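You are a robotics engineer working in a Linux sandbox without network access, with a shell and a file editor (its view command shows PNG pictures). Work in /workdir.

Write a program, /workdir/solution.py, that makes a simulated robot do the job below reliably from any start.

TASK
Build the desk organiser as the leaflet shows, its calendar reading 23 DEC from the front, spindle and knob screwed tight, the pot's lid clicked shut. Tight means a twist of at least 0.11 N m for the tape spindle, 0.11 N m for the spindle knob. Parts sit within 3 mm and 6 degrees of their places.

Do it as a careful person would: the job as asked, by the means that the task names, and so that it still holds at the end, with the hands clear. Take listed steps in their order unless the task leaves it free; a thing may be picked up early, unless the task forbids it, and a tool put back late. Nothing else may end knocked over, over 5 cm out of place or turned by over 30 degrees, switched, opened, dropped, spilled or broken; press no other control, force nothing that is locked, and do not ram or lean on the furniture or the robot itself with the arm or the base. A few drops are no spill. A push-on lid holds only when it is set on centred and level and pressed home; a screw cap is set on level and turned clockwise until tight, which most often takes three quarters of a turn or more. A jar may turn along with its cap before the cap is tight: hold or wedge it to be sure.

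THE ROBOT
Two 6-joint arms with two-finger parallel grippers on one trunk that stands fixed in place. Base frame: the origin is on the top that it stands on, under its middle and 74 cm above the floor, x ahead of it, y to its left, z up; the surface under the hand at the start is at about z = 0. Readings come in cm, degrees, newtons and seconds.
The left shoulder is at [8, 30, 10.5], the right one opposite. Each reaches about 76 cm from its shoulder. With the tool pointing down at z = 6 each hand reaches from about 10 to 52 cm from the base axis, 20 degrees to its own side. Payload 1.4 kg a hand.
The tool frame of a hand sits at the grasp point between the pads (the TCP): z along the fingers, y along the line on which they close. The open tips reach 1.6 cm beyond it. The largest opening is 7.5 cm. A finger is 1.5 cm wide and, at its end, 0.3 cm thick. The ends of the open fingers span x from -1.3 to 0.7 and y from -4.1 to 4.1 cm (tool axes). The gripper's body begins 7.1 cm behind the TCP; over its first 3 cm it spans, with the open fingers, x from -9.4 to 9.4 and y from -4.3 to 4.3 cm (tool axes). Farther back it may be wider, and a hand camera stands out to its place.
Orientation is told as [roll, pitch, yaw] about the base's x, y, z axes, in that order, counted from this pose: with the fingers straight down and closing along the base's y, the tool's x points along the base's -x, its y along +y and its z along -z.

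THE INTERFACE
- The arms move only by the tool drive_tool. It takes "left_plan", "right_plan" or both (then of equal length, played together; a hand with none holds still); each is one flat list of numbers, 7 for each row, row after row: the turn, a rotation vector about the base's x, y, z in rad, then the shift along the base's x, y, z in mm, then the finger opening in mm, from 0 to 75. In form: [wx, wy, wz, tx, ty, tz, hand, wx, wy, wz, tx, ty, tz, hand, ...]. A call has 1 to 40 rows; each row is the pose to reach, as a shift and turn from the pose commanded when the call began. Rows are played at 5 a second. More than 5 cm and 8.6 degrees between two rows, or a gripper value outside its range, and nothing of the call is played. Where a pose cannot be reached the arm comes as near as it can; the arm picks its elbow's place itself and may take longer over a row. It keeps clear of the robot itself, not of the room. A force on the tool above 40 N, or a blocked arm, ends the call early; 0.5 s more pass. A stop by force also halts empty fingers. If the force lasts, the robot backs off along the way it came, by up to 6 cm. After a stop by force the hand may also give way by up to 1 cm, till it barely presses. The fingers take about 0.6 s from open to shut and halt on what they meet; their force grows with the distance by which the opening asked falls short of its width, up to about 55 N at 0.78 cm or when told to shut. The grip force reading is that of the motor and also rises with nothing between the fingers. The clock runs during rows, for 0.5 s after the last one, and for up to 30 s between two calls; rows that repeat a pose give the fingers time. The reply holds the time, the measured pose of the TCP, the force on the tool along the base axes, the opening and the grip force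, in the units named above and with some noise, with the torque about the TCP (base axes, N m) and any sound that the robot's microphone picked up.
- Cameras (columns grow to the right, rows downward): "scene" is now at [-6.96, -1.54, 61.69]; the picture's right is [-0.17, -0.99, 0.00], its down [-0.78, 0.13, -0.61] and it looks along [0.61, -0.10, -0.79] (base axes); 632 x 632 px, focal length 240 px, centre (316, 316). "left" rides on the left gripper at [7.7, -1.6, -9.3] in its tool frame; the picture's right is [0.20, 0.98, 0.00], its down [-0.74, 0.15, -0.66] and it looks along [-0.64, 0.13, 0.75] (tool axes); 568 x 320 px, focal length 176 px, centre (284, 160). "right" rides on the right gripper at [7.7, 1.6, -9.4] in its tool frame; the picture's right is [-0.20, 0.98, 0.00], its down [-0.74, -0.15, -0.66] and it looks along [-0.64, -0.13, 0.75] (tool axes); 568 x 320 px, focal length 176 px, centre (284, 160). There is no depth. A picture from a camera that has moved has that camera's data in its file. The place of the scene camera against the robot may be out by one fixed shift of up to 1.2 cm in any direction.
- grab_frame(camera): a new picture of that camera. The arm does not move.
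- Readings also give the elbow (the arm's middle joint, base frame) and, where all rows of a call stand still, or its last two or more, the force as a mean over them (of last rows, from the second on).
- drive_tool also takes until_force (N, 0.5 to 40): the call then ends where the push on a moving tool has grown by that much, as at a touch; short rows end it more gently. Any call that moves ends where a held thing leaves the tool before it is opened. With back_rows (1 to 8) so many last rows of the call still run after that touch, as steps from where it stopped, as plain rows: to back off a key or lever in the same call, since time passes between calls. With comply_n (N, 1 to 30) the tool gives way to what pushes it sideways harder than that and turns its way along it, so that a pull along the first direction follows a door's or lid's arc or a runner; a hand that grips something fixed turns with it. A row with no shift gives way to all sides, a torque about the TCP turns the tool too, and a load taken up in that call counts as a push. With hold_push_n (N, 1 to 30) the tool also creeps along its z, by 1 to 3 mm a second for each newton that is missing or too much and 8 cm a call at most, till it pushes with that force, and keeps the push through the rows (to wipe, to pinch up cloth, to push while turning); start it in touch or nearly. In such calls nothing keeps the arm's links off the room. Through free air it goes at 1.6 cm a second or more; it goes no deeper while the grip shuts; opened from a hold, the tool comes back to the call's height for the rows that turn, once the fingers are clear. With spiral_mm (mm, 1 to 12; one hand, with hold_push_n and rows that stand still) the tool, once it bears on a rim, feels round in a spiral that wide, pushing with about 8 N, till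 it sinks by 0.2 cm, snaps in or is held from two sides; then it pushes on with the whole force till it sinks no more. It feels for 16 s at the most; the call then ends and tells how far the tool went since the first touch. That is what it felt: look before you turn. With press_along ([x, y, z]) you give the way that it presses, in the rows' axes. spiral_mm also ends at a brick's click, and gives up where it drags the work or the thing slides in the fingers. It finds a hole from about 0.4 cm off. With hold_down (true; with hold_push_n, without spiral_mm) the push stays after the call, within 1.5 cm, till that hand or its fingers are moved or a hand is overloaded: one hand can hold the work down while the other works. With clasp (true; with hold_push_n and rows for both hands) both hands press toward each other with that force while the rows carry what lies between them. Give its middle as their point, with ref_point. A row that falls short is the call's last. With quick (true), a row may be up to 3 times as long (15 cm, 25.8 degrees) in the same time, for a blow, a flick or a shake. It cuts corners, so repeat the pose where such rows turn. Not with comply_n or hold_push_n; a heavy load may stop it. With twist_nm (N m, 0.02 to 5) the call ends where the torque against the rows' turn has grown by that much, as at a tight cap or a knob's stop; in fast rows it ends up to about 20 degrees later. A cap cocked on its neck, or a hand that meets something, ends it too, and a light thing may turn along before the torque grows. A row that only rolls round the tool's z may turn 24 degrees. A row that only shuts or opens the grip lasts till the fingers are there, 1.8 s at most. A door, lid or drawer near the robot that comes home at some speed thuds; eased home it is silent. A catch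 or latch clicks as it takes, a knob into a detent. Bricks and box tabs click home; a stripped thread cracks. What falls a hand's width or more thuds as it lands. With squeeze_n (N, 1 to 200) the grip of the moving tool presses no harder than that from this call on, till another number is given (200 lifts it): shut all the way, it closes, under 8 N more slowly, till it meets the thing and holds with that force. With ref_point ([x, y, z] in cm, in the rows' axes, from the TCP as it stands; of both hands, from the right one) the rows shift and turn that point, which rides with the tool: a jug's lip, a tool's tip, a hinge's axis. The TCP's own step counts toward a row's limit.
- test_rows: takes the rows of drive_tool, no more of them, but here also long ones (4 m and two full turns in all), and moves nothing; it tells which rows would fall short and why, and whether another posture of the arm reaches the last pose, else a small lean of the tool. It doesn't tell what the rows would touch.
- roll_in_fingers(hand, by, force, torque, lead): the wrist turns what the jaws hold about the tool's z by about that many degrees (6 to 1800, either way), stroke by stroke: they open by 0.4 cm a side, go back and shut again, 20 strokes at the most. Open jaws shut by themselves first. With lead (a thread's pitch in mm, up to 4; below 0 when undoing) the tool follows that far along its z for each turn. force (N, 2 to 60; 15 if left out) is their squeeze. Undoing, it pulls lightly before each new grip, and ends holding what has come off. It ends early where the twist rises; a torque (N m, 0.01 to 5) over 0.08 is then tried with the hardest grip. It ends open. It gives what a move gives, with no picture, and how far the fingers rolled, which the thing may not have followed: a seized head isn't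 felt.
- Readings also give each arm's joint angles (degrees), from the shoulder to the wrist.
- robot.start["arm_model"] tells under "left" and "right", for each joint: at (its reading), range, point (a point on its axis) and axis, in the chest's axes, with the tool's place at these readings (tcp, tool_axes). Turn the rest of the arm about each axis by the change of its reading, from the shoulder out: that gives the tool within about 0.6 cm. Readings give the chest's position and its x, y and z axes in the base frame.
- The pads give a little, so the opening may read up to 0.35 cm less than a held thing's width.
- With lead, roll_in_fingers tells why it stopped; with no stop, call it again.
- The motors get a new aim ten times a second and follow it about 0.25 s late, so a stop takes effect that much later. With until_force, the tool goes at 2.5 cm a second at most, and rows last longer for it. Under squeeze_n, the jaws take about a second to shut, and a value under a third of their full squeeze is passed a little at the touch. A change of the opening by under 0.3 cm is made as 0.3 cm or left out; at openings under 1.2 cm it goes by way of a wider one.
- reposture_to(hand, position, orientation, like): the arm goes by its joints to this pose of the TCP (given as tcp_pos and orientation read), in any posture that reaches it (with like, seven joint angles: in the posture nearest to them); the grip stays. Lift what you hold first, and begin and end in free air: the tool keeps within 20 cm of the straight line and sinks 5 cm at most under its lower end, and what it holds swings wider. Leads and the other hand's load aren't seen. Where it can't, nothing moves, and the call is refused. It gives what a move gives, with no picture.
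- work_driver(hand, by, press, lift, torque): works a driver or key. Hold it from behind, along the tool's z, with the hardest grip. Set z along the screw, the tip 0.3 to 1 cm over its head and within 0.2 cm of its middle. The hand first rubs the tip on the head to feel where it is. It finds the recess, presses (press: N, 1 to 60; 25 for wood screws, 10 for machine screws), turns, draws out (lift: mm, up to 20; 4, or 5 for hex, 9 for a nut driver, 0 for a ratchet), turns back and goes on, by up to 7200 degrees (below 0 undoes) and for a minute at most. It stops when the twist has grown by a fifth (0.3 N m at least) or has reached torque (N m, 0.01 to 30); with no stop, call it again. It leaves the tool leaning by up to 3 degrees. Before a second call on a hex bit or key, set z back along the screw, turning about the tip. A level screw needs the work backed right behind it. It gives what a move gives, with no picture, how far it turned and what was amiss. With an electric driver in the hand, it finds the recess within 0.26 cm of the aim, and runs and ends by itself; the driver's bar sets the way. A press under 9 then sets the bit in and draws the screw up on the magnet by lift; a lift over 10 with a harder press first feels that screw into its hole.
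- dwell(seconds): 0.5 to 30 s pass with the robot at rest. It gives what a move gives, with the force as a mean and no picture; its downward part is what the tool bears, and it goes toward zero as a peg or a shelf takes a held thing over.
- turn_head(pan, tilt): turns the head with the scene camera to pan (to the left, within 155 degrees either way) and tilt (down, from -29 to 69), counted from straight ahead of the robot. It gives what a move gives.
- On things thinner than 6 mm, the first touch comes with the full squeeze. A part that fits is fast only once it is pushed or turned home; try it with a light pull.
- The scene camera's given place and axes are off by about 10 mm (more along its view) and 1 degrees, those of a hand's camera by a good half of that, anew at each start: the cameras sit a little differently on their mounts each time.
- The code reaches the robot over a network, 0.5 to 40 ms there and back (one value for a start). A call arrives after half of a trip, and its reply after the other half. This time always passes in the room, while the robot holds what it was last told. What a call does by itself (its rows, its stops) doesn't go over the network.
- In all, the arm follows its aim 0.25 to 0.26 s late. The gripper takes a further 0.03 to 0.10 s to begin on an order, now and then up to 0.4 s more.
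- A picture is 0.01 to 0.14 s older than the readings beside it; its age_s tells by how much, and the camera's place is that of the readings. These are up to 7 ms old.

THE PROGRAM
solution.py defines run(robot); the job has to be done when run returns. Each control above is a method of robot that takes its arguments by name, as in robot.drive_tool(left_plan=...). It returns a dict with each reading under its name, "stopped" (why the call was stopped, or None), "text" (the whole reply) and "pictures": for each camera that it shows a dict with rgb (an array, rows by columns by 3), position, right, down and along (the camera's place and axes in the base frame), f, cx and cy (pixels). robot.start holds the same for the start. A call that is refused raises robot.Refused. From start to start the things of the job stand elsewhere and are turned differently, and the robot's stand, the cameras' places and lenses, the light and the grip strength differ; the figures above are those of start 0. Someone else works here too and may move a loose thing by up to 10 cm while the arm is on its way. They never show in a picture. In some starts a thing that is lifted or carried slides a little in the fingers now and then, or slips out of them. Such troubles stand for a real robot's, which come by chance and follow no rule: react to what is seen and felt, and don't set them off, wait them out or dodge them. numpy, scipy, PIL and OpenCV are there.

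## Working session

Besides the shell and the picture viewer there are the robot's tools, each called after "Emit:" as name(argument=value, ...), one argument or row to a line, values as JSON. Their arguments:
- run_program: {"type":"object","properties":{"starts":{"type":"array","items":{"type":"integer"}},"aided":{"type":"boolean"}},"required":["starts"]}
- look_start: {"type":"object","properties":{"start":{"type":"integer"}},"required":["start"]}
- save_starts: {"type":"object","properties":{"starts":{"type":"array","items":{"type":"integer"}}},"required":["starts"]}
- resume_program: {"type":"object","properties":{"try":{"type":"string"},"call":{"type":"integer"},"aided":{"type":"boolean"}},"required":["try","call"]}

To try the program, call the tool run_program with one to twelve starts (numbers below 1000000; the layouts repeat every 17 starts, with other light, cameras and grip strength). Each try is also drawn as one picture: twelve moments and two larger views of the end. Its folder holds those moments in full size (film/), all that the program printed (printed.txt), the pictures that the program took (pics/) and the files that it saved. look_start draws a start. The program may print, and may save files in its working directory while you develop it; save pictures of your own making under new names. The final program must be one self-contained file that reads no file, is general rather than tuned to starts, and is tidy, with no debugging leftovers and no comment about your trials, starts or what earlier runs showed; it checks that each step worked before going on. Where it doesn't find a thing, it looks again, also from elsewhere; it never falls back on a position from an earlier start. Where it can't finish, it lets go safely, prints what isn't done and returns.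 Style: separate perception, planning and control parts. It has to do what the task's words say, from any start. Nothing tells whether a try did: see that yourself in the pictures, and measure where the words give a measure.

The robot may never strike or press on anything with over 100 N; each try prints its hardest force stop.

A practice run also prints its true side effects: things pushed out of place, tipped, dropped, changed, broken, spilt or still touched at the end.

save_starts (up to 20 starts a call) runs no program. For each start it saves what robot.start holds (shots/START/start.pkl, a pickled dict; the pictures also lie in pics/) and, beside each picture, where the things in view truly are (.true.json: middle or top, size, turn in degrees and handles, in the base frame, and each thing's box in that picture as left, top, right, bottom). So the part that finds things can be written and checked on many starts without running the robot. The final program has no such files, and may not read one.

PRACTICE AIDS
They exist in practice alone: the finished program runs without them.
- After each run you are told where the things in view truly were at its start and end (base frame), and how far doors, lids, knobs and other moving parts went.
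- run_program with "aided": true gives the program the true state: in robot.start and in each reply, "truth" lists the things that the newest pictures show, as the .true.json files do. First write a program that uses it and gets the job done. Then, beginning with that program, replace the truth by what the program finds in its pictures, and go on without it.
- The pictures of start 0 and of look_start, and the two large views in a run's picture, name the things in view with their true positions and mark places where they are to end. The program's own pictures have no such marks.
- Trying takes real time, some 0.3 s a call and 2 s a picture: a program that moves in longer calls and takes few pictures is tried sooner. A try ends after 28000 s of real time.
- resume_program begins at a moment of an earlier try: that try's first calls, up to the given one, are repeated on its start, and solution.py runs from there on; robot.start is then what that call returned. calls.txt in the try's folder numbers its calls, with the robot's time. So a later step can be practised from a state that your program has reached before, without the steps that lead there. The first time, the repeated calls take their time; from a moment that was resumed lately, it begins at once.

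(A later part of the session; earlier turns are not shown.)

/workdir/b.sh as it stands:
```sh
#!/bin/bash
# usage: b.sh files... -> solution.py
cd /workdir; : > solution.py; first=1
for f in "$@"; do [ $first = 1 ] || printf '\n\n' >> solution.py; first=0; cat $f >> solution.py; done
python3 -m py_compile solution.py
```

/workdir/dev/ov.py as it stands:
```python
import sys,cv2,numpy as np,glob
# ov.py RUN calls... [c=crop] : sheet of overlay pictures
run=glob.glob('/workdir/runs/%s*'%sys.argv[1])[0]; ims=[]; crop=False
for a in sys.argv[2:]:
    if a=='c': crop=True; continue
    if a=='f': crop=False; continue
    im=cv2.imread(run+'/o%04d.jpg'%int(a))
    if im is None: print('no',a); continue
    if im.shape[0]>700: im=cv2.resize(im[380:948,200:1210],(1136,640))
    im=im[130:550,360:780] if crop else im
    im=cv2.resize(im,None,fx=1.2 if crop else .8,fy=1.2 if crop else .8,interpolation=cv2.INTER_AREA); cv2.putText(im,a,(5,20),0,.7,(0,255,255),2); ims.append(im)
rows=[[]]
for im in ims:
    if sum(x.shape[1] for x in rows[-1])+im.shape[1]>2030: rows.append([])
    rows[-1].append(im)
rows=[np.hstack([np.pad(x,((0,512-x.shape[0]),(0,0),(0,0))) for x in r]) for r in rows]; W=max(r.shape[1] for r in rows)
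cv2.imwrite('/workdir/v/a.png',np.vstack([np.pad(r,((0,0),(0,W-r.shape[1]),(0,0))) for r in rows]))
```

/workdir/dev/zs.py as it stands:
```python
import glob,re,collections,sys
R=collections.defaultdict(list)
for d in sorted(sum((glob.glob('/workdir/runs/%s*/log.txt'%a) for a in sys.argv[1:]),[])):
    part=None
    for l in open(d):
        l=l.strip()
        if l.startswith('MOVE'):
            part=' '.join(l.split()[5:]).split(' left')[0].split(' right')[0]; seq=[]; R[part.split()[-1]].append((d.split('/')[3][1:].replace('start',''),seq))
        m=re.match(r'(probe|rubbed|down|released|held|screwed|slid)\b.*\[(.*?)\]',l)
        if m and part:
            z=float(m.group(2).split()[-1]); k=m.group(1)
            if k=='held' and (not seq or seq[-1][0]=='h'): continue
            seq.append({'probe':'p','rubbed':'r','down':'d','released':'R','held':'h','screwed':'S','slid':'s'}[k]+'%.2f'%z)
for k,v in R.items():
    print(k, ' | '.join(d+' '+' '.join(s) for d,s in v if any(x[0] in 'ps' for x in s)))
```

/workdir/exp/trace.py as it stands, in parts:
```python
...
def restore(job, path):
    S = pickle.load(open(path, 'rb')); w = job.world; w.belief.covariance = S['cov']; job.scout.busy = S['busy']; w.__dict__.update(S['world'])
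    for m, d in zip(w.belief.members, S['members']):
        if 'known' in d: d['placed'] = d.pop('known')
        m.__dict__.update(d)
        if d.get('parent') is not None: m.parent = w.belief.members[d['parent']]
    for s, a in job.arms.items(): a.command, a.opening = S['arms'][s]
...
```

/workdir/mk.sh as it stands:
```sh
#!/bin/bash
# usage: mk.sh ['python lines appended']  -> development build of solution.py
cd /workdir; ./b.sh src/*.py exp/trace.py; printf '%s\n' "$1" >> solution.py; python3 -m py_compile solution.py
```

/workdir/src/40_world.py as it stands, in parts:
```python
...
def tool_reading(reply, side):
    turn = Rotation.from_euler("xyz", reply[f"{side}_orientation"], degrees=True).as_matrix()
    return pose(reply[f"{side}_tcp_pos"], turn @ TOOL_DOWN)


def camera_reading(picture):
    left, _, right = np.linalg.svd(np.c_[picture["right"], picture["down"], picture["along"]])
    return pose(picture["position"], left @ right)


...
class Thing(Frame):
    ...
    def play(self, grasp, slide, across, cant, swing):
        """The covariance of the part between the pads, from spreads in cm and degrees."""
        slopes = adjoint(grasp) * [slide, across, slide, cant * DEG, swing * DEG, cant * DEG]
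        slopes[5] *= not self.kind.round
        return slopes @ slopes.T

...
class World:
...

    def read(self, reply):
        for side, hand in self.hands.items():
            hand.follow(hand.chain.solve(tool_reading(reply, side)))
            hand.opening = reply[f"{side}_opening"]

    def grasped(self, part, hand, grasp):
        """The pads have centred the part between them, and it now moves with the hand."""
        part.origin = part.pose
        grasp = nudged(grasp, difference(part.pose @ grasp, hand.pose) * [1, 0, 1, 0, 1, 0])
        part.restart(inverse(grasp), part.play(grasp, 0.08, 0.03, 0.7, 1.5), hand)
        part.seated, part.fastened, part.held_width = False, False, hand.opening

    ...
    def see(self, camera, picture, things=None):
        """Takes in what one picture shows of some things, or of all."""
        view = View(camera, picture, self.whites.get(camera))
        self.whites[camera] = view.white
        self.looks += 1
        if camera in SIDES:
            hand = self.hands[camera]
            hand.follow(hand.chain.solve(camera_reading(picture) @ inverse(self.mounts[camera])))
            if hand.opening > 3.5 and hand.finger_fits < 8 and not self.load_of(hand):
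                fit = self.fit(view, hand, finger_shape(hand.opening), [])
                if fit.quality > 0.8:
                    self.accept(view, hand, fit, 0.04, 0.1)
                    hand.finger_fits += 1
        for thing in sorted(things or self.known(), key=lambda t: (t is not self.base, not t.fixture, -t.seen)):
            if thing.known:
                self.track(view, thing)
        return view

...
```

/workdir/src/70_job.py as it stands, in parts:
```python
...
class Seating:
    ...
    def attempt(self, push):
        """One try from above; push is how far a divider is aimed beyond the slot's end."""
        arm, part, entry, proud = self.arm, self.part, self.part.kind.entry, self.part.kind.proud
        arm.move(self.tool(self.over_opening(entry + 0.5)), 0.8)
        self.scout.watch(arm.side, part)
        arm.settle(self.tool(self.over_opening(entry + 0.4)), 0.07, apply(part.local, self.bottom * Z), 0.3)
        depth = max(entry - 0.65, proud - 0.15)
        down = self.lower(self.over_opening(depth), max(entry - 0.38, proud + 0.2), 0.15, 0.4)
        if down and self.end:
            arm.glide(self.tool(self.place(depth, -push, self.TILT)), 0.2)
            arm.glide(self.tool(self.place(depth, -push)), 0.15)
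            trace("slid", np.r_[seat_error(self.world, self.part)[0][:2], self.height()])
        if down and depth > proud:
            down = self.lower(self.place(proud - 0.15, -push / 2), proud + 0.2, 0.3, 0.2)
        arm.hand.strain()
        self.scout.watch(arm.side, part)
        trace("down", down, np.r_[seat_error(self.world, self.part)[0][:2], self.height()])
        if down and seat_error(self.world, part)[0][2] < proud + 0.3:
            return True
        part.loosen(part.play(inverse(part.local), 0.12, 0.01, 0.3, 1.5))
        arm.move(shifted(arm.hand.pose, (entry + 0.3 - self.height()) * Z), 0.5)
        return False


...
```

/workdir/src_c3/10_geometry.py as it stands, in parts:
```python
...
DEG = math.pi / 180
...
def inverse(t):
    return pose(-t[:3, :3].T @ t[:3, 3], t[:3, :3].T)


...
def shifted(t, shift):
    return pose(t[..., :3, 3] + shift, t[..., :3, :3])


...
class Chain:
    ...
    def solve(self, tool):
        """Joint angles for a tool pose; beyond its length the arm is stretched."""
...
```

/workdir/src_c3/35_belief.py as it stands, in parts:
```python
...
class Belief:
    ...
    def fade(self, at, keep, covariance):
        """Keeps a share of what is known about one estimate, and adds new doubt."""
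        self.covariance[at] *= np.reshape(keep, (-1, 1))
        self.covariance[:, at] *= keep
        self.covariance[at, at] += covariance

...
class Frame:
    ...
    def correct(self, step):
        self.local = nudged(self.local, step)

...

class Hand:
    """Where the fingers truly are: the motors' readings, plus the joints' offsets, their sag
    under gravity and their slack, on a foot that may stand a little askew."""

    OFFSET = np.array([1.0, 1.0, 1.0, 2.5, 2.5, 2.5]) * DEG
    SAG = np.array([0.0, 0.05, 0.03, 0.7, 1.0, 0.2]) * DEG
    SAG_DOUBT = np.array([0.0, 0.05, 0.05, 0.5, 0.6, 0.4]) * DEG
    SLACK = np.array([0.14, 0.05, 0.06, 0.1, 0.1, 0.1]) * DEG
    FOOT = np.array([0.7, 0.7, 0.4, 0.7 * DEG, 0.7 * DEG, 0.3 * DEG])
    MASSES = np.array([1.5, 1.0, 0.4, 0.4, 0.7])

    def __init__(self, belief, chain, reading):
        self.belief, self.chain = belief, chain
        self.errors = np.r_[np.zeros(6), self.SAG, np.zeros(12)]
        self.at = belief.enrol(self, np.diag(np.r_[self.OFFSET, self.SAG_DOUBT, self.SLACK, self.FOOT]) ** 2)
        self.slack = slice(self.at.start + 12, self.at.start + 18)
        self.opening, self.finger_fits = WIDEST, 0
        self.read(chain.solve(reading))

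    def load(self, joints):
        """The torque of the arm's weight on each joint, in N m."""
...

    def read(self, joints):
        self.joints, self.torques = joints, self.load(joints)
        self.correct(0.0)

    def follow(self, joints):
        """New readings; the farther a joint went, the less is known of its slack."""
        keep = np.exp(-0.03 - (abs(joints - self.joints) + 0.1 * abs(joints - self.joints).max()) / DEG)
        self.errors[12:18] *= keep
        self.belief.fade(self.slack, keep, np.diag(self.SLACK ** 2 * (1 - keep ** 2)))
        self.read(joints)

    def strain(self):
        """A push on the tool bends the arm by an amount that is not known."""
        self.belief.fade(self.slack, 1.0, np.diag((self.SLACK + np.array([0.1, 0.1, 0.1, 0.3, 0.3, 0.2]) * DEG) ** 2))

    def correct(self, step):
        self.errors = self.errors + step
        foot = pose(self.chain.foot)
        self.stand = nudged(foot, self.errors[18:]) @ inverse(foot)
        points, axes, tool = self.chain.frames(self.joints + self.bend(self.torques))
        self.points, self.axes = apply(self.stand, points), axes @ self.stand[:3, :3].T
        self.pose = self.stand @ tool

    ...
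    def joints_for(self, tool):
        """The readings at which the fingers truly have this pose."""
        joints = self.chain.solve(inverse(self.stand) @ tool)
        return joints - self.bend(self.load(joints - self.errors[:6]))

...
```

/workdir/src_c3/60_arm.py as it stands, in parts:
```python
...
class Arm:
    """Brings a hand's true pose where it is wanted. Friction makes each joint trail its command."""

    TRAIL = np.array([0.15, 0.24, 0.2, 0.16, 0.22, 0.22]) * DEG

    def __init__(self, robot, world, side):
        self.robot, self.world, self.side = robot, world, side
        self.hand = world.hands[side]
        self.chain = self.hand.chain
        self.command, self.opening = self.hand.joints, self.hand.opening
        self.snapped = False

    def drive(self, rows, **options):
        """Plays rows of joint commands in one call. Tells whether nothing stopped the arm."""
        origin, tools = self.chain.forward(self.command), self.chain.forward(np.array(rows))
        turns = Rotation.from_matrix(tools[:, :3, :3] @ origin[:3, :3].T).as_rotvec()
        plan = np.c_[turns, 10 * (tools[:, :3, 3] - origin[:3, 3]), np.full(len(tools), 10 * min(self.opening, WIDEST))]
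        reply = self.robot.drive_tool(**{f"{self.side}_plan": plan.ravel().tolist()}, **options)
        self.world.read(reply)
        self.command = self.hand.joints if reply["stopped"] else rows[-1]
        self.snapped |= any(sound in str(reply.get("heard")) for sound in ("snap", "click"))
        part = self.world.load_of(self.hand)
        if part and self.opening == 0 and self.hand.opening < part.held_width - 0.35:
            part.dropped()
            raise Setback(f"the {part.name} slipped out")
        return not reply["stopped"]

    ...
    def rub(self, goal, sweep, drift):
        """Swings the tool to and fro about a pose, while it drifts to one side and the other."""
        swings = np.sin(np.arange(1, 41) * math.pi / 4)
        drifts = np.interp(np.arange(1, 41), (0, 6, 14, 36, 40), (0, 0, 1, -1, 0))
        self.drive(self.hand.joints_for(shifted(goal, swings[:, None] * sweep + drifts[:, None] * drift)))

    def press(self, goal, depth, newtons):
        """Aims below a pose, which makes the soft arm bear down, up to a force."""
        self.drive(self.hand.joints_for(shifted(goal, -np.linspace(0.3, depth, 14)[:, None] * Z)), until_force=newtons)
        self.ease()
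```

```bash
cd /workdir; sed -i "s|^run=glob.glob('/workdir/runs/%s\*'%sys.argv\[1\])\[0\]|run=sorted(glob.glob('/workdir/runs/%s*'%sys.argv[1]),key=len)[0]|" dev/ov.py; cat > dev/ed.py <<'P'
import os
os.chdir('/workdir/src')
def sub(f,a,b):
    f=[x for x in os.listdir('.') if x.startswith(f)][0]; s=open(f).read(); assert s.count(a)==1,(f,s.count(a),a); open(f,'w').write(s.replace(a,b))
def cut(f,a,b,new):
    f=[x for x in os.listdir('.') if x.startswith(f)][0]; s=open(f).read(); assert s.count(a)==1,(f,s.count(a),a); i=s.index(a); j=s.index(b,i+1) if b else len(s); open(f,'w').write(s[:i]+new+s[j:])
P
cd dev; python3 - <<'P'
from ed import *
sub('35','''class Hand:
    """Where the fingers truly are: the motors' readings, plus the joints' offsets, their sag
    under gravity and their slack, on a foot that may stand a little askew."""

''','''def trailing(start, aims, play):
    """The course of something that follows some aims with play to either side."""
    return np.array(list(itertools.accumulate(aims, lambda at, aim: min(max(at, aim - play), aim + play), initial=start)))


class Hand:
    """Where the fingers truly are: the motors' readings, plus the joints' offsets, their sag
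    under gravity and their slack, on a foot that may stand a little askew. Each motor trails its
    command by friction, and the turret, which no weight preloads, trails its motor by backlash."""

    FRICTION = np.array([0.15, 0.24, 0.2, 0.16, 0.22, 0.22]) * DEG
    BACKLASH = np.array([0.1, 0.0, 0.0, 0.0, 0.0, 0.0]) * DEG
''')
sub('35','SAG_DOUBT = np.array([0.0, 0.05,','SAG_DOUBT = np.array([0.03, 0.05,')
sub('35','SLACK = np.array([0.14, 0.05','SLACK = np.array([0.1, 0.05')
sub('35','''        self.read(chain.solve(reading))
''','''        self.joints = self.reading = chain.solve(reading)
        self.follow(reading)
''')
cut('35','    def read(self, joints):','    def strain(','''    def follow(self, tool, commands=()):
        """Takes in a reading of the tool's pose; the farther a joint went, the less is known of its slack."""
        reading = self.chain.solve(tool)
        motor = trailing(self.reading[0], [joints[0] for joints in commands], self.FRICTION[0])
        motor += np.linspace(0, reading[0] - motor[-1], len(motor))
        joints = np.r_[trailing(self.joints[0], np.r_[motor, reading[0]], self.BACKLASH[0])[-1], reading[1:]]
        keep = np.exp(-0.03 - (abs(joints - self.joints) + 0.1 * abs(joints - self.joints).max()) / DEG)
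        self.errors[12:18] *= keep
        self.belief.fade(self.slack, keep, np.diag(self.SLACK ** 2 * (1 - keep ** 2)))
        self.reading, self.joints = reading, joints
        self.torques = self.load(joints) + (joints - reading) / self.BACKLASH[0]
        self.correct(0.0)

''')
cut('40','    def read(self, reply):','    def grasped(','''    def read(self, reply, moved, commands):
        for side, hand in self.hands.items():
            hand.follow(tool_reading(reply, side), commands if side == moved else ())
            hand.opening = reply[f"{side}_opening"]

''')
sub('40','hand.follow(hand.chain.solve(camera_reading(picture) @ inverse(self.mounts[camera])))','hand.follow(camera_reading(picture) @ inverse(self.mounts[camera]))')
sub('60','''Friction makes each joint trail its command."""

    TRAIL = np.array([0.15, 0.24, 0.2, 0.16, 0.22, 0.22]) * DEG
''','''Each command leads by as much as its joint trails."""

    TRAIL = Hand.FRICTION + Hand.BACKLASH
''')
sub('60','''        self.world.read(reply)
        self.command = self.hand.joints if reply''','''        self.world.read(reply, self.side, rows)
        self.command = self.hand.reading if reply''')
cut('60','        swings = np.sin(','    def press(','''        swings = np.sin(np.arange(41) * math.pi / 4)
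        drifts = np.interp(np.arange(41), (0, 6, 14, 36, 40), (0, 0, 1, -1, 0))
        self.play(self.hand.joints_for(shifted(goal, swings[:, None] * sweep + drifts[:, None] * drift)), 0.25)

''')
sub('70','max(entry - 0.38, proud + 0.2), 0.15, 0.4)','max(entry - 0.38, proud + 0.2), 0.15, 0.35)')
P
cd ..; grep -n "\.read(\|\.follow(" src/*.py dev/*.py | grep -v "open(" | head; sed -i "s/^        m.__dict__.update(d)/        if 'joints' in d: d.setdefault('reading', d['joints'])\n        m.__dict__.update(d)/" exp/trace.py;  ./mk.sh 'CLOCK=1700; MAXSET=10'
```

```text
src/30_vision.py:175:        offsets, strength, likeness, darkening = self.read(place, math.ceil(2 * spread + 1))
src/30_vision.py:188:        offsets, _, likeness, _ = self.read(place, int(np.clip(3 * np.median(spread), 4, 40)))
src/35_belief.py:123:        self.follow(reading)
src/40_world.py:169:            hand.follow(tool_reading(reply, side), commands if side == moved else ())
src/40_world.py:262:            hand.follow(camera_reading(picture) @ inverse(self.mounts[camera]))
src/60_arm.py:28:        self.world.read(reply, self.side, rows)
dev/c1.py:17:        for s in SIDES: w.hands[s].follow(w.hands[s].chain.solve(read_pose(e['r'],s)))
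dev/c1.py:37:        for s in SIDES: w.hands[s].follow(w.hands[s].chain.solve(read_pose(e['r'],s)))
dev/mw.py:21:            h=s.h[k]; h.follow(h.chain.solve(cam_pose(p)@inverse(s.M[k]))); h.opening=opening
dev/p1.py:9:        for s in SIDES: w.hands[s].follow(w.hands[s].chain.solve(read_pose(e['r'],s)))
```

Emit:
run_program(
  starts=[17,18,20,21,22,26],
)

```text
start 17: the program ran to its end; ended at 1286 s after 602 calls; force stops 0; side effects: none; picture: runs/014_start17/film.png
truly, at the start (base frame, cm): organiser base middle [28.4, -18.3, 1.5], turned -89.0 degrees; letter divider middle [34.8, 32.1, 2.9], turned -94.0 degrees; letter divider middle [23.7, 33.0, 3.7], turned -94.0 degrees; letter divider middle [40.4, 31.7, 4.4], turned -94.0 degrees; letter divider middle [29.2, 32.5, 5.2], turned -94.0 degrees; pencil cup middle [39.3, -48.5, 5.3], turned 90.0 degrees; pencil cup middle [42.1, -60.5, 4.6], turned 132.0 degrees; pencil cup middle [39.3, -40.5, 3.8], turned 90.0 degrees; date cube middle [40.3, -12.2, 1.8], turned -155.0 degrees; date cube middle [30.5, 19.4, 3.4], turned -4.0 degrees; month bar middle [23.1, 20.0, 3.1], turned -94.0 degrees; clip pot middle [31.5, -39.2, 2.4], turned 90.0 degrees; tape roll middle [20.5, -54.0, 1.6], turned -178.0 degrees; tape roll middle [21.1, -43.1, 1.6], turned 99.0 degrees; tape roll middle [29.9, -65.0, 0.8], turned -1.0 degrees; clip pot lid middle [31.5, -45.4, 2.1], turned 90.0 degrees
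truly, at the end (base frame, cm): organiser base middle [28.2, -18.8, 1.5], turned -91.0 degrees; letter divider middle [23.5, -8.2, 3.3], turned 89.0 degrees; letter divider middle [26.7, -8.2, 4.1], turned 89.0 degrees; letter divider middle [29.9, -8.3, 4.8], turned 89.0 degrees; letter divider middle [33.1, -8.3, 5.6], turned 89.0 degrees; pencil cup middle [32.0, -17.3, 5.9], turned -54.0 degrees; pencil cup middle [31.9, -23.5, 5.2], turned -170.0 degrees; pencil cup middle [31.8, -29.7, 4.4], turned 108.0 degrees; date cube middle [26.5, -15.9, 3.3], turned -91.0 degrees; date cube middle [26.4, -20.0, 3.3], turned -91.0 degrees; month bar middle [22.8, -17.9, 2.2], turned -91.0 degrees; clip pot middle [24.5, -25.3, 3.0], turned -70.0 degrees; tape roll middle [24.5, -31.4, 2.8], turned -167.0 degrees; tape roll middle [24.5, -31.2, 4.3], turned 155.0 degrees; tape roll middle [24.5, -31.3, 5.8], turned -163.0 degrees; clip pot lid middle [24.5, -25.3, 5.3], turned -163.0 degrees
calls 602 t 1285 rubs 13; 71 spindle did not go in; 466 month bar did not go in; The organiser is built.

start 18: the program ran to its end; ended at 1538 s after 775 calls; force stops 0; side effects: og units is still touched; picture: runs/014_start18/film.png
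truly, at the start (base frame, cm): organiser base middle [27.5, -17.0, 1.5], turned -90.0 degrees; letter divider middle [34.3, 32.0, 2.9], turned -90.0 degrees; letter divider middle [23.1, 32.0, 3.7], turned -90.0 degrees; letter divider middle [39.9, 32.0, 4.4], turned -90.0 degrees; letter divider middle [28.7, 32.0, 5.2], turned -90.0 degrees; pencil cup middle [49.7, -57.4, 2.4], turned 86.0 degrees; pencil cup middle [21.2, -59.7, 4.6], turned 95.0 degrees; pencil cup middle [39.3, -34.9, 3.6], turned -65.0 degrees; date cube middle [43.1, 8.7, 1.8], turned 159.0 degrees; date cube middle [31.0, 19.0, 3.4], turned 0.0 degrees; month bar middle [23.5, 19.0, 3.1], turned -90.0 degrees; clip pot middle [31.5, -39.2, 2.4], turned 90.0 degrees; tape roll middle [43.4, -64.8, 0.8], turned 67.0 degrees; tape roll middle [23.7, -40.5, 1.6], turned 90.0 degrees; tape roll middle [40.1, -48.4, 1.6], turned 90.0 degrees; clip pot lid middle [31.5, -45.4, 2.1], turned 90.0 degrees
truly, at the end (base frame, cm): organiser base middle [27.0, -17.8, 1.5], turned -93.0 degrees; letter divider middle [22.7, -7.0, 3.3], turned -93.0 degrees; letter divider middle [25.9, -7.1, 4.1], turned 87.0 degrees; letter divider middle [29.1, -7.4, 4.8], turned 87.0 degrees; letter divider middle [32.3, -7.5, 5.6], turned 87.0 degrees; pencil cup middle [49.7, -57.4, 2.4], turned 86.0 degrees; pencil cup middle [21.2, -59.7, 4.6], turned 95.0 degrees; pencil cup middle [39.3, -34.9, 3.6], turned -65.0 degrees; date cube middle [25.3, -14.8, 3.3], turned -93.0 degrees; date cube middle [25.3, -18.8, 6.0], turned -93.0 degrees; month bar middle [23.5, 19.0, 3.1], turned -90.0 degrees; clip pot middle [31.5, -39.2, 2.4], turned 90.0 degrees; tape roll middle [22.7, -30.1, 2.8], turned -57.0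 degrees; tape roll middle [22.7, -30.1, 4.3], turned 157.0 degrees; tape roll middle [22.7, -30.1, 5.8], turned 27.0 degrees; clip pot lid middle [31.5, -45.4, 2.1], turned 90.0 degrees
calls 775 t 1538 rubs 47; 392 orange cube did not go in; 430 orange cube did not go in; 468 orange cube did not go in; 509 orange cube did not go in; 546 orange cube did not go in; 587 orange cube did not go in; 626 orange cube did not go in; 665 orange cube did not go in; 701 orange cube did not go in; 738 orange cube did not go in; 775 orange cube did not go in; DEVSTOP

start 20: the program crashed; ended at 785 s after 335 calls; force stops 0; side effects: none; picture: runs/014_start20/film.png
truly, at the start (base frame, cm): organiser base middle [30.3, -16.2, 1.5], turned -93.0 degrees; letter divider middle [34.3, 32.0, 2.9], turned -90.0 degrees; letter divider middle [23.1, 32.0, 3.7], turned -90.0 degrees; letter divider middle [39.9, 32.0, 4.4], turned -90.0 degrees; letter divider middle [28.7, 32.0, 5.2], turned -90.0 degrees; pencil cup middle [48.3, -54.4, 2.4], turned -91.0 degrees; pencil cup middle [27.2, -66.8, 3.8], turned -57.0 degrees; pencil cup middle [38.5, -40.8, 3.8], turned 87.0 degrees; date cube middle [46.6, 20.1, 1.8], turned 124.0 degrees; date cube middle [31.0, 19.0, 3.4], turned 0.0 degrees; month bar middle [23.5, 19.0, 3.1], turned -90.0 degrees; clip pot middle [30.8, -39.1, 2.4], turned 87.0 degrees; tape roll middle [22.0, -55.9, 1.6], turned 87.0 degrees; tape roll middle [21.0, -39.5, 1.6], turned -94.0 degrees; tape roll middle [42.2, -58.3, 1.3], turned -104.0 degrees; clip pot lid middle [30.4, -45.3, 2.1], turned 87.0 degrees
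truly, at the end (base frame, cm): organiser base middle [29.7, -16.9, 1.5], turned -95.0 degrees; letter divider middle [25.8, -6.0, 3.3], turned 85.0 degrees; letter divider middle [29.0, -6.2, 4.1], turned 85.0 degrees; letter divider middle [32.2, -6.5, 4.8], turned 85.0 degrees; letter divider middle [35.3, -6.8, 5.6], turned 85.0 degrees; pencil cup middle [48.3, -53.9, 2.4], turned -91.0 degrees; pencil cup middle [27.2, -66.8, 3.8], turned -57.0 degrees; pencil cup middle [38.5, -40.8, 3.8], turned 87.0 degrees; date cube middle [47.4, 7.0, 1.8], turned -31.0 degrees; date cube middle [31.0, 19.0, 3.4], turned 0.0 degrees; month bar middle [23.5, 19.0, 3.1], turned -90.0 degrees; clip pot middle [30.8, -39.1, 2.4], turned 87.0 degrees; tape roll middle [25.1, -29.2, 2.8], turned 153.0 degrees; tape roll middle [25.1, -29.1, 4.3], turned -28.0 degrees; tape roll middle [25.1, -29.1, 5.8], turned 152.0 degrees; clip pot lid middle [30.4, -45.3, 2.1], turned 87.0 degrees
calls 335 t 785 rubs 1; 326 teal cube has slid in fingers
Traceback (most recent call last):
  File "solution.py", line 2349, in run
    real_run(spy)
    ~~~~~~~~^^^^^
  File "solution.py", line 2260, in run
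    step()
    ~~~~^^
  File "solution.py", line 2243, in assemble
    self.install(self.next_part())
    ~~~~~~~~~~~~^^^^^^^^^^^^^^^^^^
  File "solution.py", line 2220, in install
    self.fitter.advance(part)
    ~~~~~~~~~~~~~~~~~~~^^^^^^
  File "solution.py", line 2185, in advance
    self.pick(part, move)
    ~~~~~~~~~^^^^^^^^^^^^
  File "solution.py", line 2059, in pick
    arm = self.grip(part, move)
  File "solution.py", line 2038, in grip
    self.scout.look(arm.side)
    ~~~~~~~~~~~~~~~^^^^^^^^^^
  File "solution.py", line 1895, in look
    self.world.search(view)
    ~~~~~~~~~~~~~~~~~^^^^^^
  File "solution.py", line 1285, in search
    self.find(view, thing)
    ~~~~~~~~~^^^^^^^^^^^^^
  File "solution.py", line 1356, in find
    places, covered = self.candidates(view, thing)
                      ~~~~~~~~~~~~~~~^^^^^^^^^^^^^
  File "solution.py", line 1336, in candidates
    for rotation, places in self.attitudes(thing):
                            ~~~~~~~~~~~~~~^^^^^^^
  File "solution.py", line 1324, in attitudes
    homes = [self.things["rack"].pose @ slot for slot in kind.slots] + [seat_pose(self, thing)] * thing.was_sure
                                                                       ~~~~~~~~~~~~~~~~~~~~~~~~~^~~~~~~~~~~~~~~~
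TypeError: can't multiply sequence by non-int of type 'numpy.bool'

start 21: the program ran to its end; ended at 1386 s after 633 calls; force stops 0; side effects: none; picture: runs/014_start21/film.png
truly, at the start (base frame, cm): organiser base middle [29.3, -18.0, 1.5], turned -88.0 degrees; letter divider middle [32.0, 33.2, 2.9], turned -85.0 degrees; letter divider middle [20.8, 32.3, 3.7], turned -85.0 degrees; letter divider middle [37.6, 33.7, 4.4], turned -85.0 degrees; letter divider middle [26.4, 32.8, 5.2], turned -85.0 degrees; pencil cup middle [22.2, -55.3, 5.3], turned -133.0 degrees; pencil cup middle [41.8, -48.2, 4.6], turned 97.0 degrees; pencil cup middle [40.5, -39.1, 3.8], turned 79.0 degrees; date cube middle [45.4, 14.3, 1.8], turned 82.0 degrees; date cube middle [29.7, 20.0, 3.4], turned 5.0 degrees; month bar middle [22.2, 19.4, 3.1], turned -85.0 degrees; clip pot middle [31.5, -39.2, 2.4], turned 90.0 degrees; tape roll middle [36.6, -65.7, 0.8], turned -26.0 degrees; tape roll middle [20.7, -45.0, 1.6], turned 103.0 degrees; tape roll middle [25.2, -65.2, 0.8], turned -152.0 degrees; clip pot lid middle [31.5, -45.4, 2.1], turned 90.0 degrees
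truly, at the end (base frame, cm): organiser base middle [28.9, -18.3, 1.5], turned -89.0 degrees; letter divider middle [24.0, -7.9, 3.3], turned -89.0 degrees; letter divider middle [27.2, -7.8, 4.1], turned 91.0 degrees; letter divider middle [30.4, -7.8, 4.8], turned 91.0 degrees; letter divider middle [33.6, -7.7, 5.6], turned 90.0 degrees; pencil cup middle [32.7, -16.8, 5.9], turned -133.0 degrees; pencil cup middle [32.7, -22.9, 5.2], turned -23.0 degrees; pencil cup middle [32.8, -29.2, 4.4], turned -91.0 degrees; date cube middle [27.1, -15.5, 3.5], turned -90.0 degrees; date cube middle [27.2, -19.6, 3.3], turned -90.0 degrees; month bar middle [23.5, -17.5, 2.2], turned -89.0 degrees; clip pot middle [25.4, -24.9, 3.0], turned -110.0 degrees; tape roll middle [25.6, -30.9, 2.8], turned -84.0 degrees; tape roll middle [25.5, -31.0, 4.3], turned 67.0 degrees; tape roll middle [25.5, -30.9, 5.8], turned -121.0 degrees; clip pot lid middle [25.4, -24.9, 5.3], turned -170.0 degrees
calls 633 t 1385 rubs 13; ke teal cube to its plac; 596 there is no way to take teal cube to its plac; 602 there is no way to take teal cube to its plac; 608 there is no way to take teal cube to its plac; 614 there is no way to take teal cube to its plac; 620 there is no way to take teal cube to its plac; 626 there is no way to take teal cube to its plac; 632 there is no way to take teal cube to its plac; Stopped: the teal cube could not be fitted: there is no way to take the teal cube to its place.; Not done: teal cube.

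start 22: the program crashed; ended at 348 s after 130 calls; force stops 0; side effects: none; picture: runs/014_start22/film.png
truly, at the start (base frame, cm): organiser base middle [31.0, -16.0, 1.5], turned -83.0 degrees; letter divider middle [32.7, 32.7, 2.9], turned -88.0 degrees; letter divider middle [21.5, 32.4, 3.7], turned -88.0 degrees; letter divider middle [38.3, 32.9, 4.4], turned -88.0 degrees; letter divider middle [27.1, 32.6, 5.2], turned -88.0 degrees; pencil cup middle [21.2, -55.0, 5.3], turned -9.0 degrees; pencil cup middle [39.4, -52.0, 4.6], turned 158.0 degrees; pencil cup middle [37.6, -38.8, 3.8], turned 108.0 degrees; date cube middle [36.6, 25.1, 3.4], turned 96.0 degrees; date cube middle [29.8, 19.6, 3.4], turned 2.0 degrees; month bar middle [22.3, 19.4, 3.1], turned -88.0 degrees; clip pot middle [28.3, -38.9, 2.4], turned 90.0 degrees; tape roll middle [20.4, -65.8, 0.8], turned -42.0 degrees; tape roll middle [20.1, -48.3, 1.6], turned 178.0 degrees; tape roll middle [38.9, -65.1, 0.8], turned 131.0 degrees; clip pot lid middle [28.3, -45.1, 2.1], turned 90.0 degrees
truly, at the end (base frame, cm): organiser base middle [30.9, -16.3, 1.5], turned -83.0 degrees; letter divider middle [32.7, 32.7, 2.9], turned -88.0 degrees; letter divider middle [21.5, 32.4, 3.7], turned -88.0 degrees; letter divider middle [38.3, 32.9, 4.4], turned -88.0 degrees; letter divider middle [27.1, 32.6, 5.2], turned -88.0 degrees; pencil cup middle [21.2, -55.0, 5.3], turned -9.0 degrees; pencil cup middle [39.4, -52.0, 4.6], turned 158.0 degrees; pencil cup middle [37.6, -38.8, 3.8], turned 108.0 degrees; date cube middle [36.6, 25.1, 3.4], turned 96.0 degrees; date cube middle [29.8, 19.6, 3.4], turned 2.0 degrees; month bar middle [22.3, 19.4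, 3.1], turned -88.0 degrees; clip pot middle [28.3, -38.9, 2.4], turned 90.0 degrees; tape roll middle [28.7, -29.2, 2.8], turned 135.0 degrees; tape roll middle [28.7, -29.2, 4.3], turned 134.0 degrees; tape roll middle [28.7, -29.2, 5.8], turned -42.0 degrees; clip pot lid middle [28.3, -45.1, 2.1], turned 90.0 degrees
calls 130 t 348 rubs 0; 
Traceback (most recent call last):
  File "solution.py", line 2349, in run
    real_run(spy)
    ~~~~~~~~^^^^^
  File "solution.py", line 2260, in run
    step()
    ~~~~^^
  File "solution.py", line 2243, in assemble
    self.install(self.next_part())
    ~~~~~~~~~~~~^^^^^^^^^^^^^^^^^^
  File "solution.py", line 2220, in install
    self.fitter.advance(part)
    ~~~~~~~~~~~~~~~~~~~^^^^^^
  File "solution.py", line 2185, in advance
    self.pick(part, move)
    ~~~~~~~~~^^^^^^^^^^^^
  File "solution.py", line 2059, in pick
    arm = self.grip(part, move)
  File "solution.py", line 2038, in grip
    self.scout.look(arm.side)
    ~~~~~~~~~~~~~~~^^^^^^^^^^
  File "solution.py", line 1895, in look
    self.world.search(view)
    ~~~~~~~~~~~~~~~~~^^^^^^
  File "solution.py", line 1285, in search
    self.find(view, thing)
    ~~~~~~~~~^^^^^^^^^^^^^
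  File "solution.py", line 1356, in find
    places, covered = self.candidates(view, thing)
                      ~~~~~~~~~~~~~~~^^^^^^^^^^^^^
  File "solution.py", line 1336, in candidates
    for rotation, places in self.attitudes(thing):
                            ~~~~~~~~~~~~~~^^^^^^^
  File "solution.py", line 1324, in attitudes
    homes = [self.things["rack"].pose @ slot for slot in kind.slots] + [seat_pose(self, thing)] * thing.was_sure
                                                                       ~~~~~~~~~~~~~~~~~~~~~~~~~^~~~~~~~~~~~~~~~
TypeError: can't multiply sequence by non-int of type 'numpy.bool'

start 26: the program crashed; ended at 1249 s after 597 calls; force stops 0; side effects: none; picture: runs/014_start26/film.png
truly, at the start (base frame, cm): organiser base middle [29.3, -16.4, 1.5], turned -94.0 degrees; letter divider middle [34.3, 32.0, 2.9], turned -90.0 degrees; letter divider middle [23.1, 32.0, 3.7], turned -90.0 degrees; letter divider middle [39.9, 32.0, 4.4], turned -90.0 degrees; letter divider middle [28.7, 32.0, 5.2], turned -90.0 degrees; pencil cup middle [38.1, -65.5, 4.5], turned 124.0 degrees; pencil cup middle [29.9, -66.0, 3.8], turned 9.0 degrees; pencil cup middle [23.3, -38.4, 3.8], turned 42.0 degrees; date cube middle [42.3, 16.1, 3.4], turned -9.0 degrees; date cube middle [31.0, 19.0, 3.4], turned 0.0 degrees; month bar middle [23.5, 19.0, 3.1], turned -90.0 degrees; clip pot middle [31.5, -39.2, 2.4], turned 90.0 degrees; tape roll middle [40.1, -52.6, 1.6], turned 170.0 degrees; tape roll middle [21.3, -64.8, 0.8], turned 155.0 degrees; tape roll middle [20.2, -49.7, 1.6], turned -116.0 degrees; clip pot lid middle [31.5, -45.4, 2.1], turned 90.0 degrees
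truly, at the end (base frame, cm): organiser base middle [28.9, -17.0, 1.5], turned -96.0 degrees; letter divider middle [25.2, -6.1, 3.3], turned -96.0 degrees; letter divider middle [28.3, -6.5, 4.1], turned 84.0 degrees; letter divider middle [31.5, -6.7, 4.8], turned 84.0 degrees; letter divider middle [34.7, -7.0, 5.6], turned 84.0 degrees; pencil cup middle [32.8, -16.0, 5.9], turned -12.0 degrees; pencil cup middle [32.2, -22.1, 5.2], turned 92.0 degrees; pencil cup middle [31.6, -28.2, 4.4], turned -15.0 degrees; date cube middle [27.4, -14.0, 3.5], turned -96.0 degrees; date cube middle [26.9, -18.0, 3.3], turned -96.0 degrees; month bar middle [23.5, -15.7, 2.2], turned -96.0 degrees; clip pot middle [24.6, -23.3, 3.0], turned -146.0 degrees; tape roll middle [24.1, -29.2, 2.8], turned 164.0 degrees; tape roll middle [24.0, -29.1, 4.3], turned -70.0 degrees; tape roll middle [24.1, -29.2, 5.8], turned 18.0 degrees; clip pot lid middle [24.6, -23.3, 5.3], turned 153.0 degrees
calls 597 t 1249 rubs 14; 451 orange cube did not go in; 502 lid was not made out; 510 lid was not made out
Traceback (most recent call last):
  File "solution.py", line 2349, in run
    real_run(spy)
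    ~~~~~~~~^^^^^
  File "solution.py", line 2260, in run
    step()
    ~~~~^^
  File "solution.py", line 2243, in assemble
    self.install(self.next_part())
    ~~~~~~~~~~~~^^^^^^^^^^^^^^^^^^
  File "solution.py", line 2220, in install
    self.fitter.advance(part)
    ~~~~~~~~~~~~~~~~~~~^^^^^^
  File "solution.py", line 2174, in advance
    self.scout.examine(part)
    ~~~~~~~~~~~~~~~~~~^^^^^^
  File "solution.py", line 1939, in examine
    self.locate(part)
    ~~~~~~~~~~~^^^^^^
  File "solution.py", line 1952, in locate
    self.overlook()
    ~~~~~~~~~~~~~^^
  File "solution.py", line 1901, in overlook
    self.world.search(self.look("scene"))
                      ~~~~~~~~~^^^^^^^^^
  File "solution.py", line 1895, in look
    self.world.search(view)
    ~~~~~~~~~~~~~~~~~^^^^^^
  File "solution.py", line 1285, in search
    self.find(view, thing)
    ~~~~~~~~~^^^^^^^^^^^^^
  File "solution.py", line 1356, in find
    places, covered = self.candidates(view, thing)
                      ~~~~~~~~~~~~~~~^^^^^^^^^^^^^
  File "solution.py", line 1336, in candidates
    for rotation, places in self.attitudes(thing):
                            ~~~~~~~~~~~~~~^^^^^^^
  File "solution.py", line 1324, in attitudes
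    homes = [self.things["rack"].pose @ slot for slot in kind.slots] + [seat_pose(self, thing)] * thing.was_sure
                                                                       ~~~~~~~~~~~~~~~~~~~~~~~~~^~~~~~~~~~~~~~~~
TypeError: can't multiply sequence by non-int of type 'numpy.bool'
```

```bash
cd /workdir; python3 dev/zs.py 014 | grep -v "^divider\|^roll" | cut -c1-2600; grep -n "MOVE" runs/014_start18/log.txt | sed -n 8,16p
```

```text
spindle 14_17 p1.36 r1.31 h1.38 d1.37 h1.39 p1.30 r1.25 h1.12 d1.07 h0.95 p0.92 r0.88 h0.90 d0.89 h1.60 p0.84 r0.82 h0.85 d0.83 | 14_17 p0.80 h0.80 d0.79 S0.03 | 14_18 p0.59 h0.62 d0.62 S0.03 | 14_20 p0.56 h0.62 d0.62 S0.03 | 14_21 p0.62 h0.62 d0.62 S0.01 | 14_22 p0.60 h0.64 d0.64 S0.04 | 14_26 p0.92 r0.88 h0.96 d0.95 h1.56 p0.59 h0.58 d0.58 S0.04
knob 14_17 p0.65 h0.70 d0.70 S0.13 | 14_18 p0.55 h0.61 d0.59 S0.11 | 14_20 p0.57 h0.63 d0.63 S0.06 | 14_21 p0.70 h0.74 d0.74 S0.10 | 14_26 p0.69 h0.70 d0.69 S0.08
cube 14_17 p-0.07 h-0.04 d-0.08 R-0.00 | 14_17 p0.23 r-0.00 h-0.00 d-0.02 R-0.02 | 14_18 p-0.10 h-0.03 d-0.05 R-0.02 | 14_18 p0.56 r0.51 h0.55 d0.53 h1.06 p0.49 r0.51 h0.55 d0.53 h1.06 p0.57 r0.49 h0.54 d0.52 h1.14 p0.36 r0.32 h0.38 d0.34 | 14_18 p0.49 r0.55 h0.59 d0.59 h1.09 p0.52 r0.50 h0.57 d0.54 h1.10 p0.54 r0.55 h0.58 d0.57 h0.94 p0.49 r0.32 h0.39 d0.36 | 14_18 p0.32 r0.29 h0.38 d0.34 h1.07 p0.51 r0.49 h0.56 d0.54 h1.12 p0.50 r0.34 h0.39 d0.37 h1.12 p0.42 r0.51 h0.55 d0.54 | 14_18 p0.48 r0.53 h0.57 d0.56 h1.10 p0.34 r0.28 h0.37 d0.32 h1.11 p0.32 r0.28 h0.38 d0.33 h1.17 p0.59 r0.49 h0.53 d0.52 | 14_18 p0.50 r0.52 h0.55 d0.53 h1.15 p0.52 r0.30 h0.38 d0.33 h1.17 p0.35 r0.29 h0.39 d0.35 h1.14 p0.51 r0.52 h0.56 d0.54 | 14_18 p0.37 r0.32 h0.39 d0.35 h1.11 p0.54 r0.48 h0.53 d0.51 h1.09 p0.54 r0.57 h0.62 d0.61 h1.10 p0.33 r0.28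 h0.37 d0.32 | 14_18 p0.50 r0.47 h0.50 d0.49 h1.18 p0.37 r0.27 h0.37 d0.32 h1.04 p0.42 r0.31 h0.38 d0.35 h1.02 p0.38 r0.27 h0.37 d0.33 | 14_18 p0.33 r0.24 h0.37 d0.32 h1.08 p0.34 r0.25 h0.36 d0.31 h1.18 p0.35 r0.27 h0.37 d0.32 h1.06 p0.34 r0.29 h0.38 d0.34 | 14_18 p0.55 r0.57 h0.61 d0.59 h1.14 p0.52 r0.56 h0.60 d0.59 h1.03 p0.33 r0.27 h0.36 d0.30 h1.09 p0.43 r0.45 h0.51 d0.51 | 14_18 p0.35 r0.27 h0.37 d0.32 h1.11 p0.46 r0.49 h0.51 d0.50 h1.12 p0.47 r0.27 h0.37 d0.33 h1.12 p0.49 r0.37 h0.40 d0.40 | 14_18 p0.46 r0.26 h0.36 d0.32 h1.13 p0.31 r0.25 h0.36 d0.32 h1.05 p0.31 r0.27 h0.37 d0.32 h1.16 p0.35 r0.24 h0.36 d0.31 | 14_21 p0.33 r0.00 h-0.05 d-0.05 R-0.00 | 14_21 p0.35 r0.29 h0.34 d0.30 h1.09 p0.28 r0.26 h0.36 d0.32 h1.04 p0.20 r0.04 h0.07 d0.07 R-0.01 | 14_26 p0.46 r0.41 h0.43 d0.41 h0.67 p0.13 h0.12 d0.11 R0.03 | 14_26 p0.36 r0.34 h0.44 d0.39 h1.09 p0.73 r0.64 h0.72 d0.69 h1.11 p0.44 r0.36 h0.41 d0.39 h1.07 p0.44 r0.42 h0.49 d0.45 | 14_26 p0.32 r0.01 h0.01 d0.01 R-0.02
bar 14_17 p0.61 r0.31 h0.27 d0.26 h0.92 p0.53 r0.53 h0.54 d0.51 h1.51 p0.53 r0.54 h0.50 d0.49 h0.93 p0.55 r0.31 h0.29 d0.25 | 14_17 p0.00 h0.05 d0.05 R-0.02 | 14_21 p0.23 h0.21 d0.21 R-0.02 | 14_26 p0.45 r0.12 h0.11 d0.08 R0.01
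pot 14_17 p0.05 h0.08 d0.06 R0.00 | 14_21 p0.03 h0.04 d0.02 R-0.04 | 14_26 p-0.02 h-0.02 d-0.03 R-0.03
lid 14_17 p0.08 h0.10 d0.09 R-0.04 | 14_21 p0.03 h0.05 d0.05 R-0.00 | 14_26 p0.06 h0.07 d0.07 R-0.03
cup 14_17 p0.43 r0.05 h0.07 d0.06 R-0.02 | 14_17 p-0.02 h0.00 d-0.02 R-0.01 | 14_17 p0.11 h0.12 d0.11 R-0.01 | 14_21 p-0.00 h0.02 d0.02 R0.01 | 14_21 p0.51 r0.50 h0.58 d0.55 h1.15 p-0.02 h0.04 d0.03 R-0.02 | 14_21 p0.52 r0.45 h0.52 d0.50 h1.27 p0.47 r0.46 h0.54 d0.52 h1.14 p0.47 r0.45 h0.50 d0.48 h1.14 p0.45 r0.44 h0.51 d0.49 | 14_21 p0.48 r0.46 h0.51 d0.48 h1.14 p0.44 r0.44 h0.51 d0.49 h1.02 p0.41 r0.04 h0.03 d-0.00 R0.02 | 14_26 p0.02 h0.04 d0.03 R-0.03 | 14_26 p-0.02 h0.00 d-0.01 R-0.03 | 14_26 p-0.01 h-0.02 d-0.03 R-0.01
249:MOVE call 242 cpu 27 yellow divider left [23.7 30.7  5.9] lean7 yaw91 -> [26.7 -8.4  6.3] lean8 yaw-93 seat
277:MOVE call 265 cpu 28 white divider left [34.9 30.8  4.4] lean0 yaw-89 -> [23.5 -8.3  4.8] lean0 yaw-93 seat
334:MOVE call 313 cpu 32 teal cube right [43.5  6.6  2.8] lean45 yaw70 -> [ 25.1 -16.1   4.3] lean45 yaw177 seat
355:MOVE call 333 cpu 37 orange cube left [31.7 17.8  4.2] lean0 yaw1 -> [13.  10.   2.6] lean0 yaw-15 spot
366:MOVE call 347 cpu 38 orange cube right [13.1  9.9  2.5] lean7 yaw-16 -> [ 26.  -20.2   4. ] lean7 yaw-93 seat
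414:MOVE call 392 cpu 40 orange cube right [ 26.1 -20.1   6.7] lean7 yaw-92 -> [ 26.  -20.2   4.1] lean7 yaw-92 seat
456:MOVE call 430 cpu 43 orange cube right [ 26.  -20.2   6.7] lean7 yaw-92 -> [ 26.  -20.2   4.1] lean7 yaw-92 seat
497:MOVE call 468 cpu 46 orange cube right [ 26.  -20.2   6.7] lean7 yaw-92 -> [ 26.  -20.2   4.1] lean7 yaw-92 seat
541:MOVE call 509 cpu 48 orange cube right [ 26.1 -20.2   6.8] lean7 yaw-92 -> [ 26.  -20.2   4.1] lean7 yaw-92 seat
```

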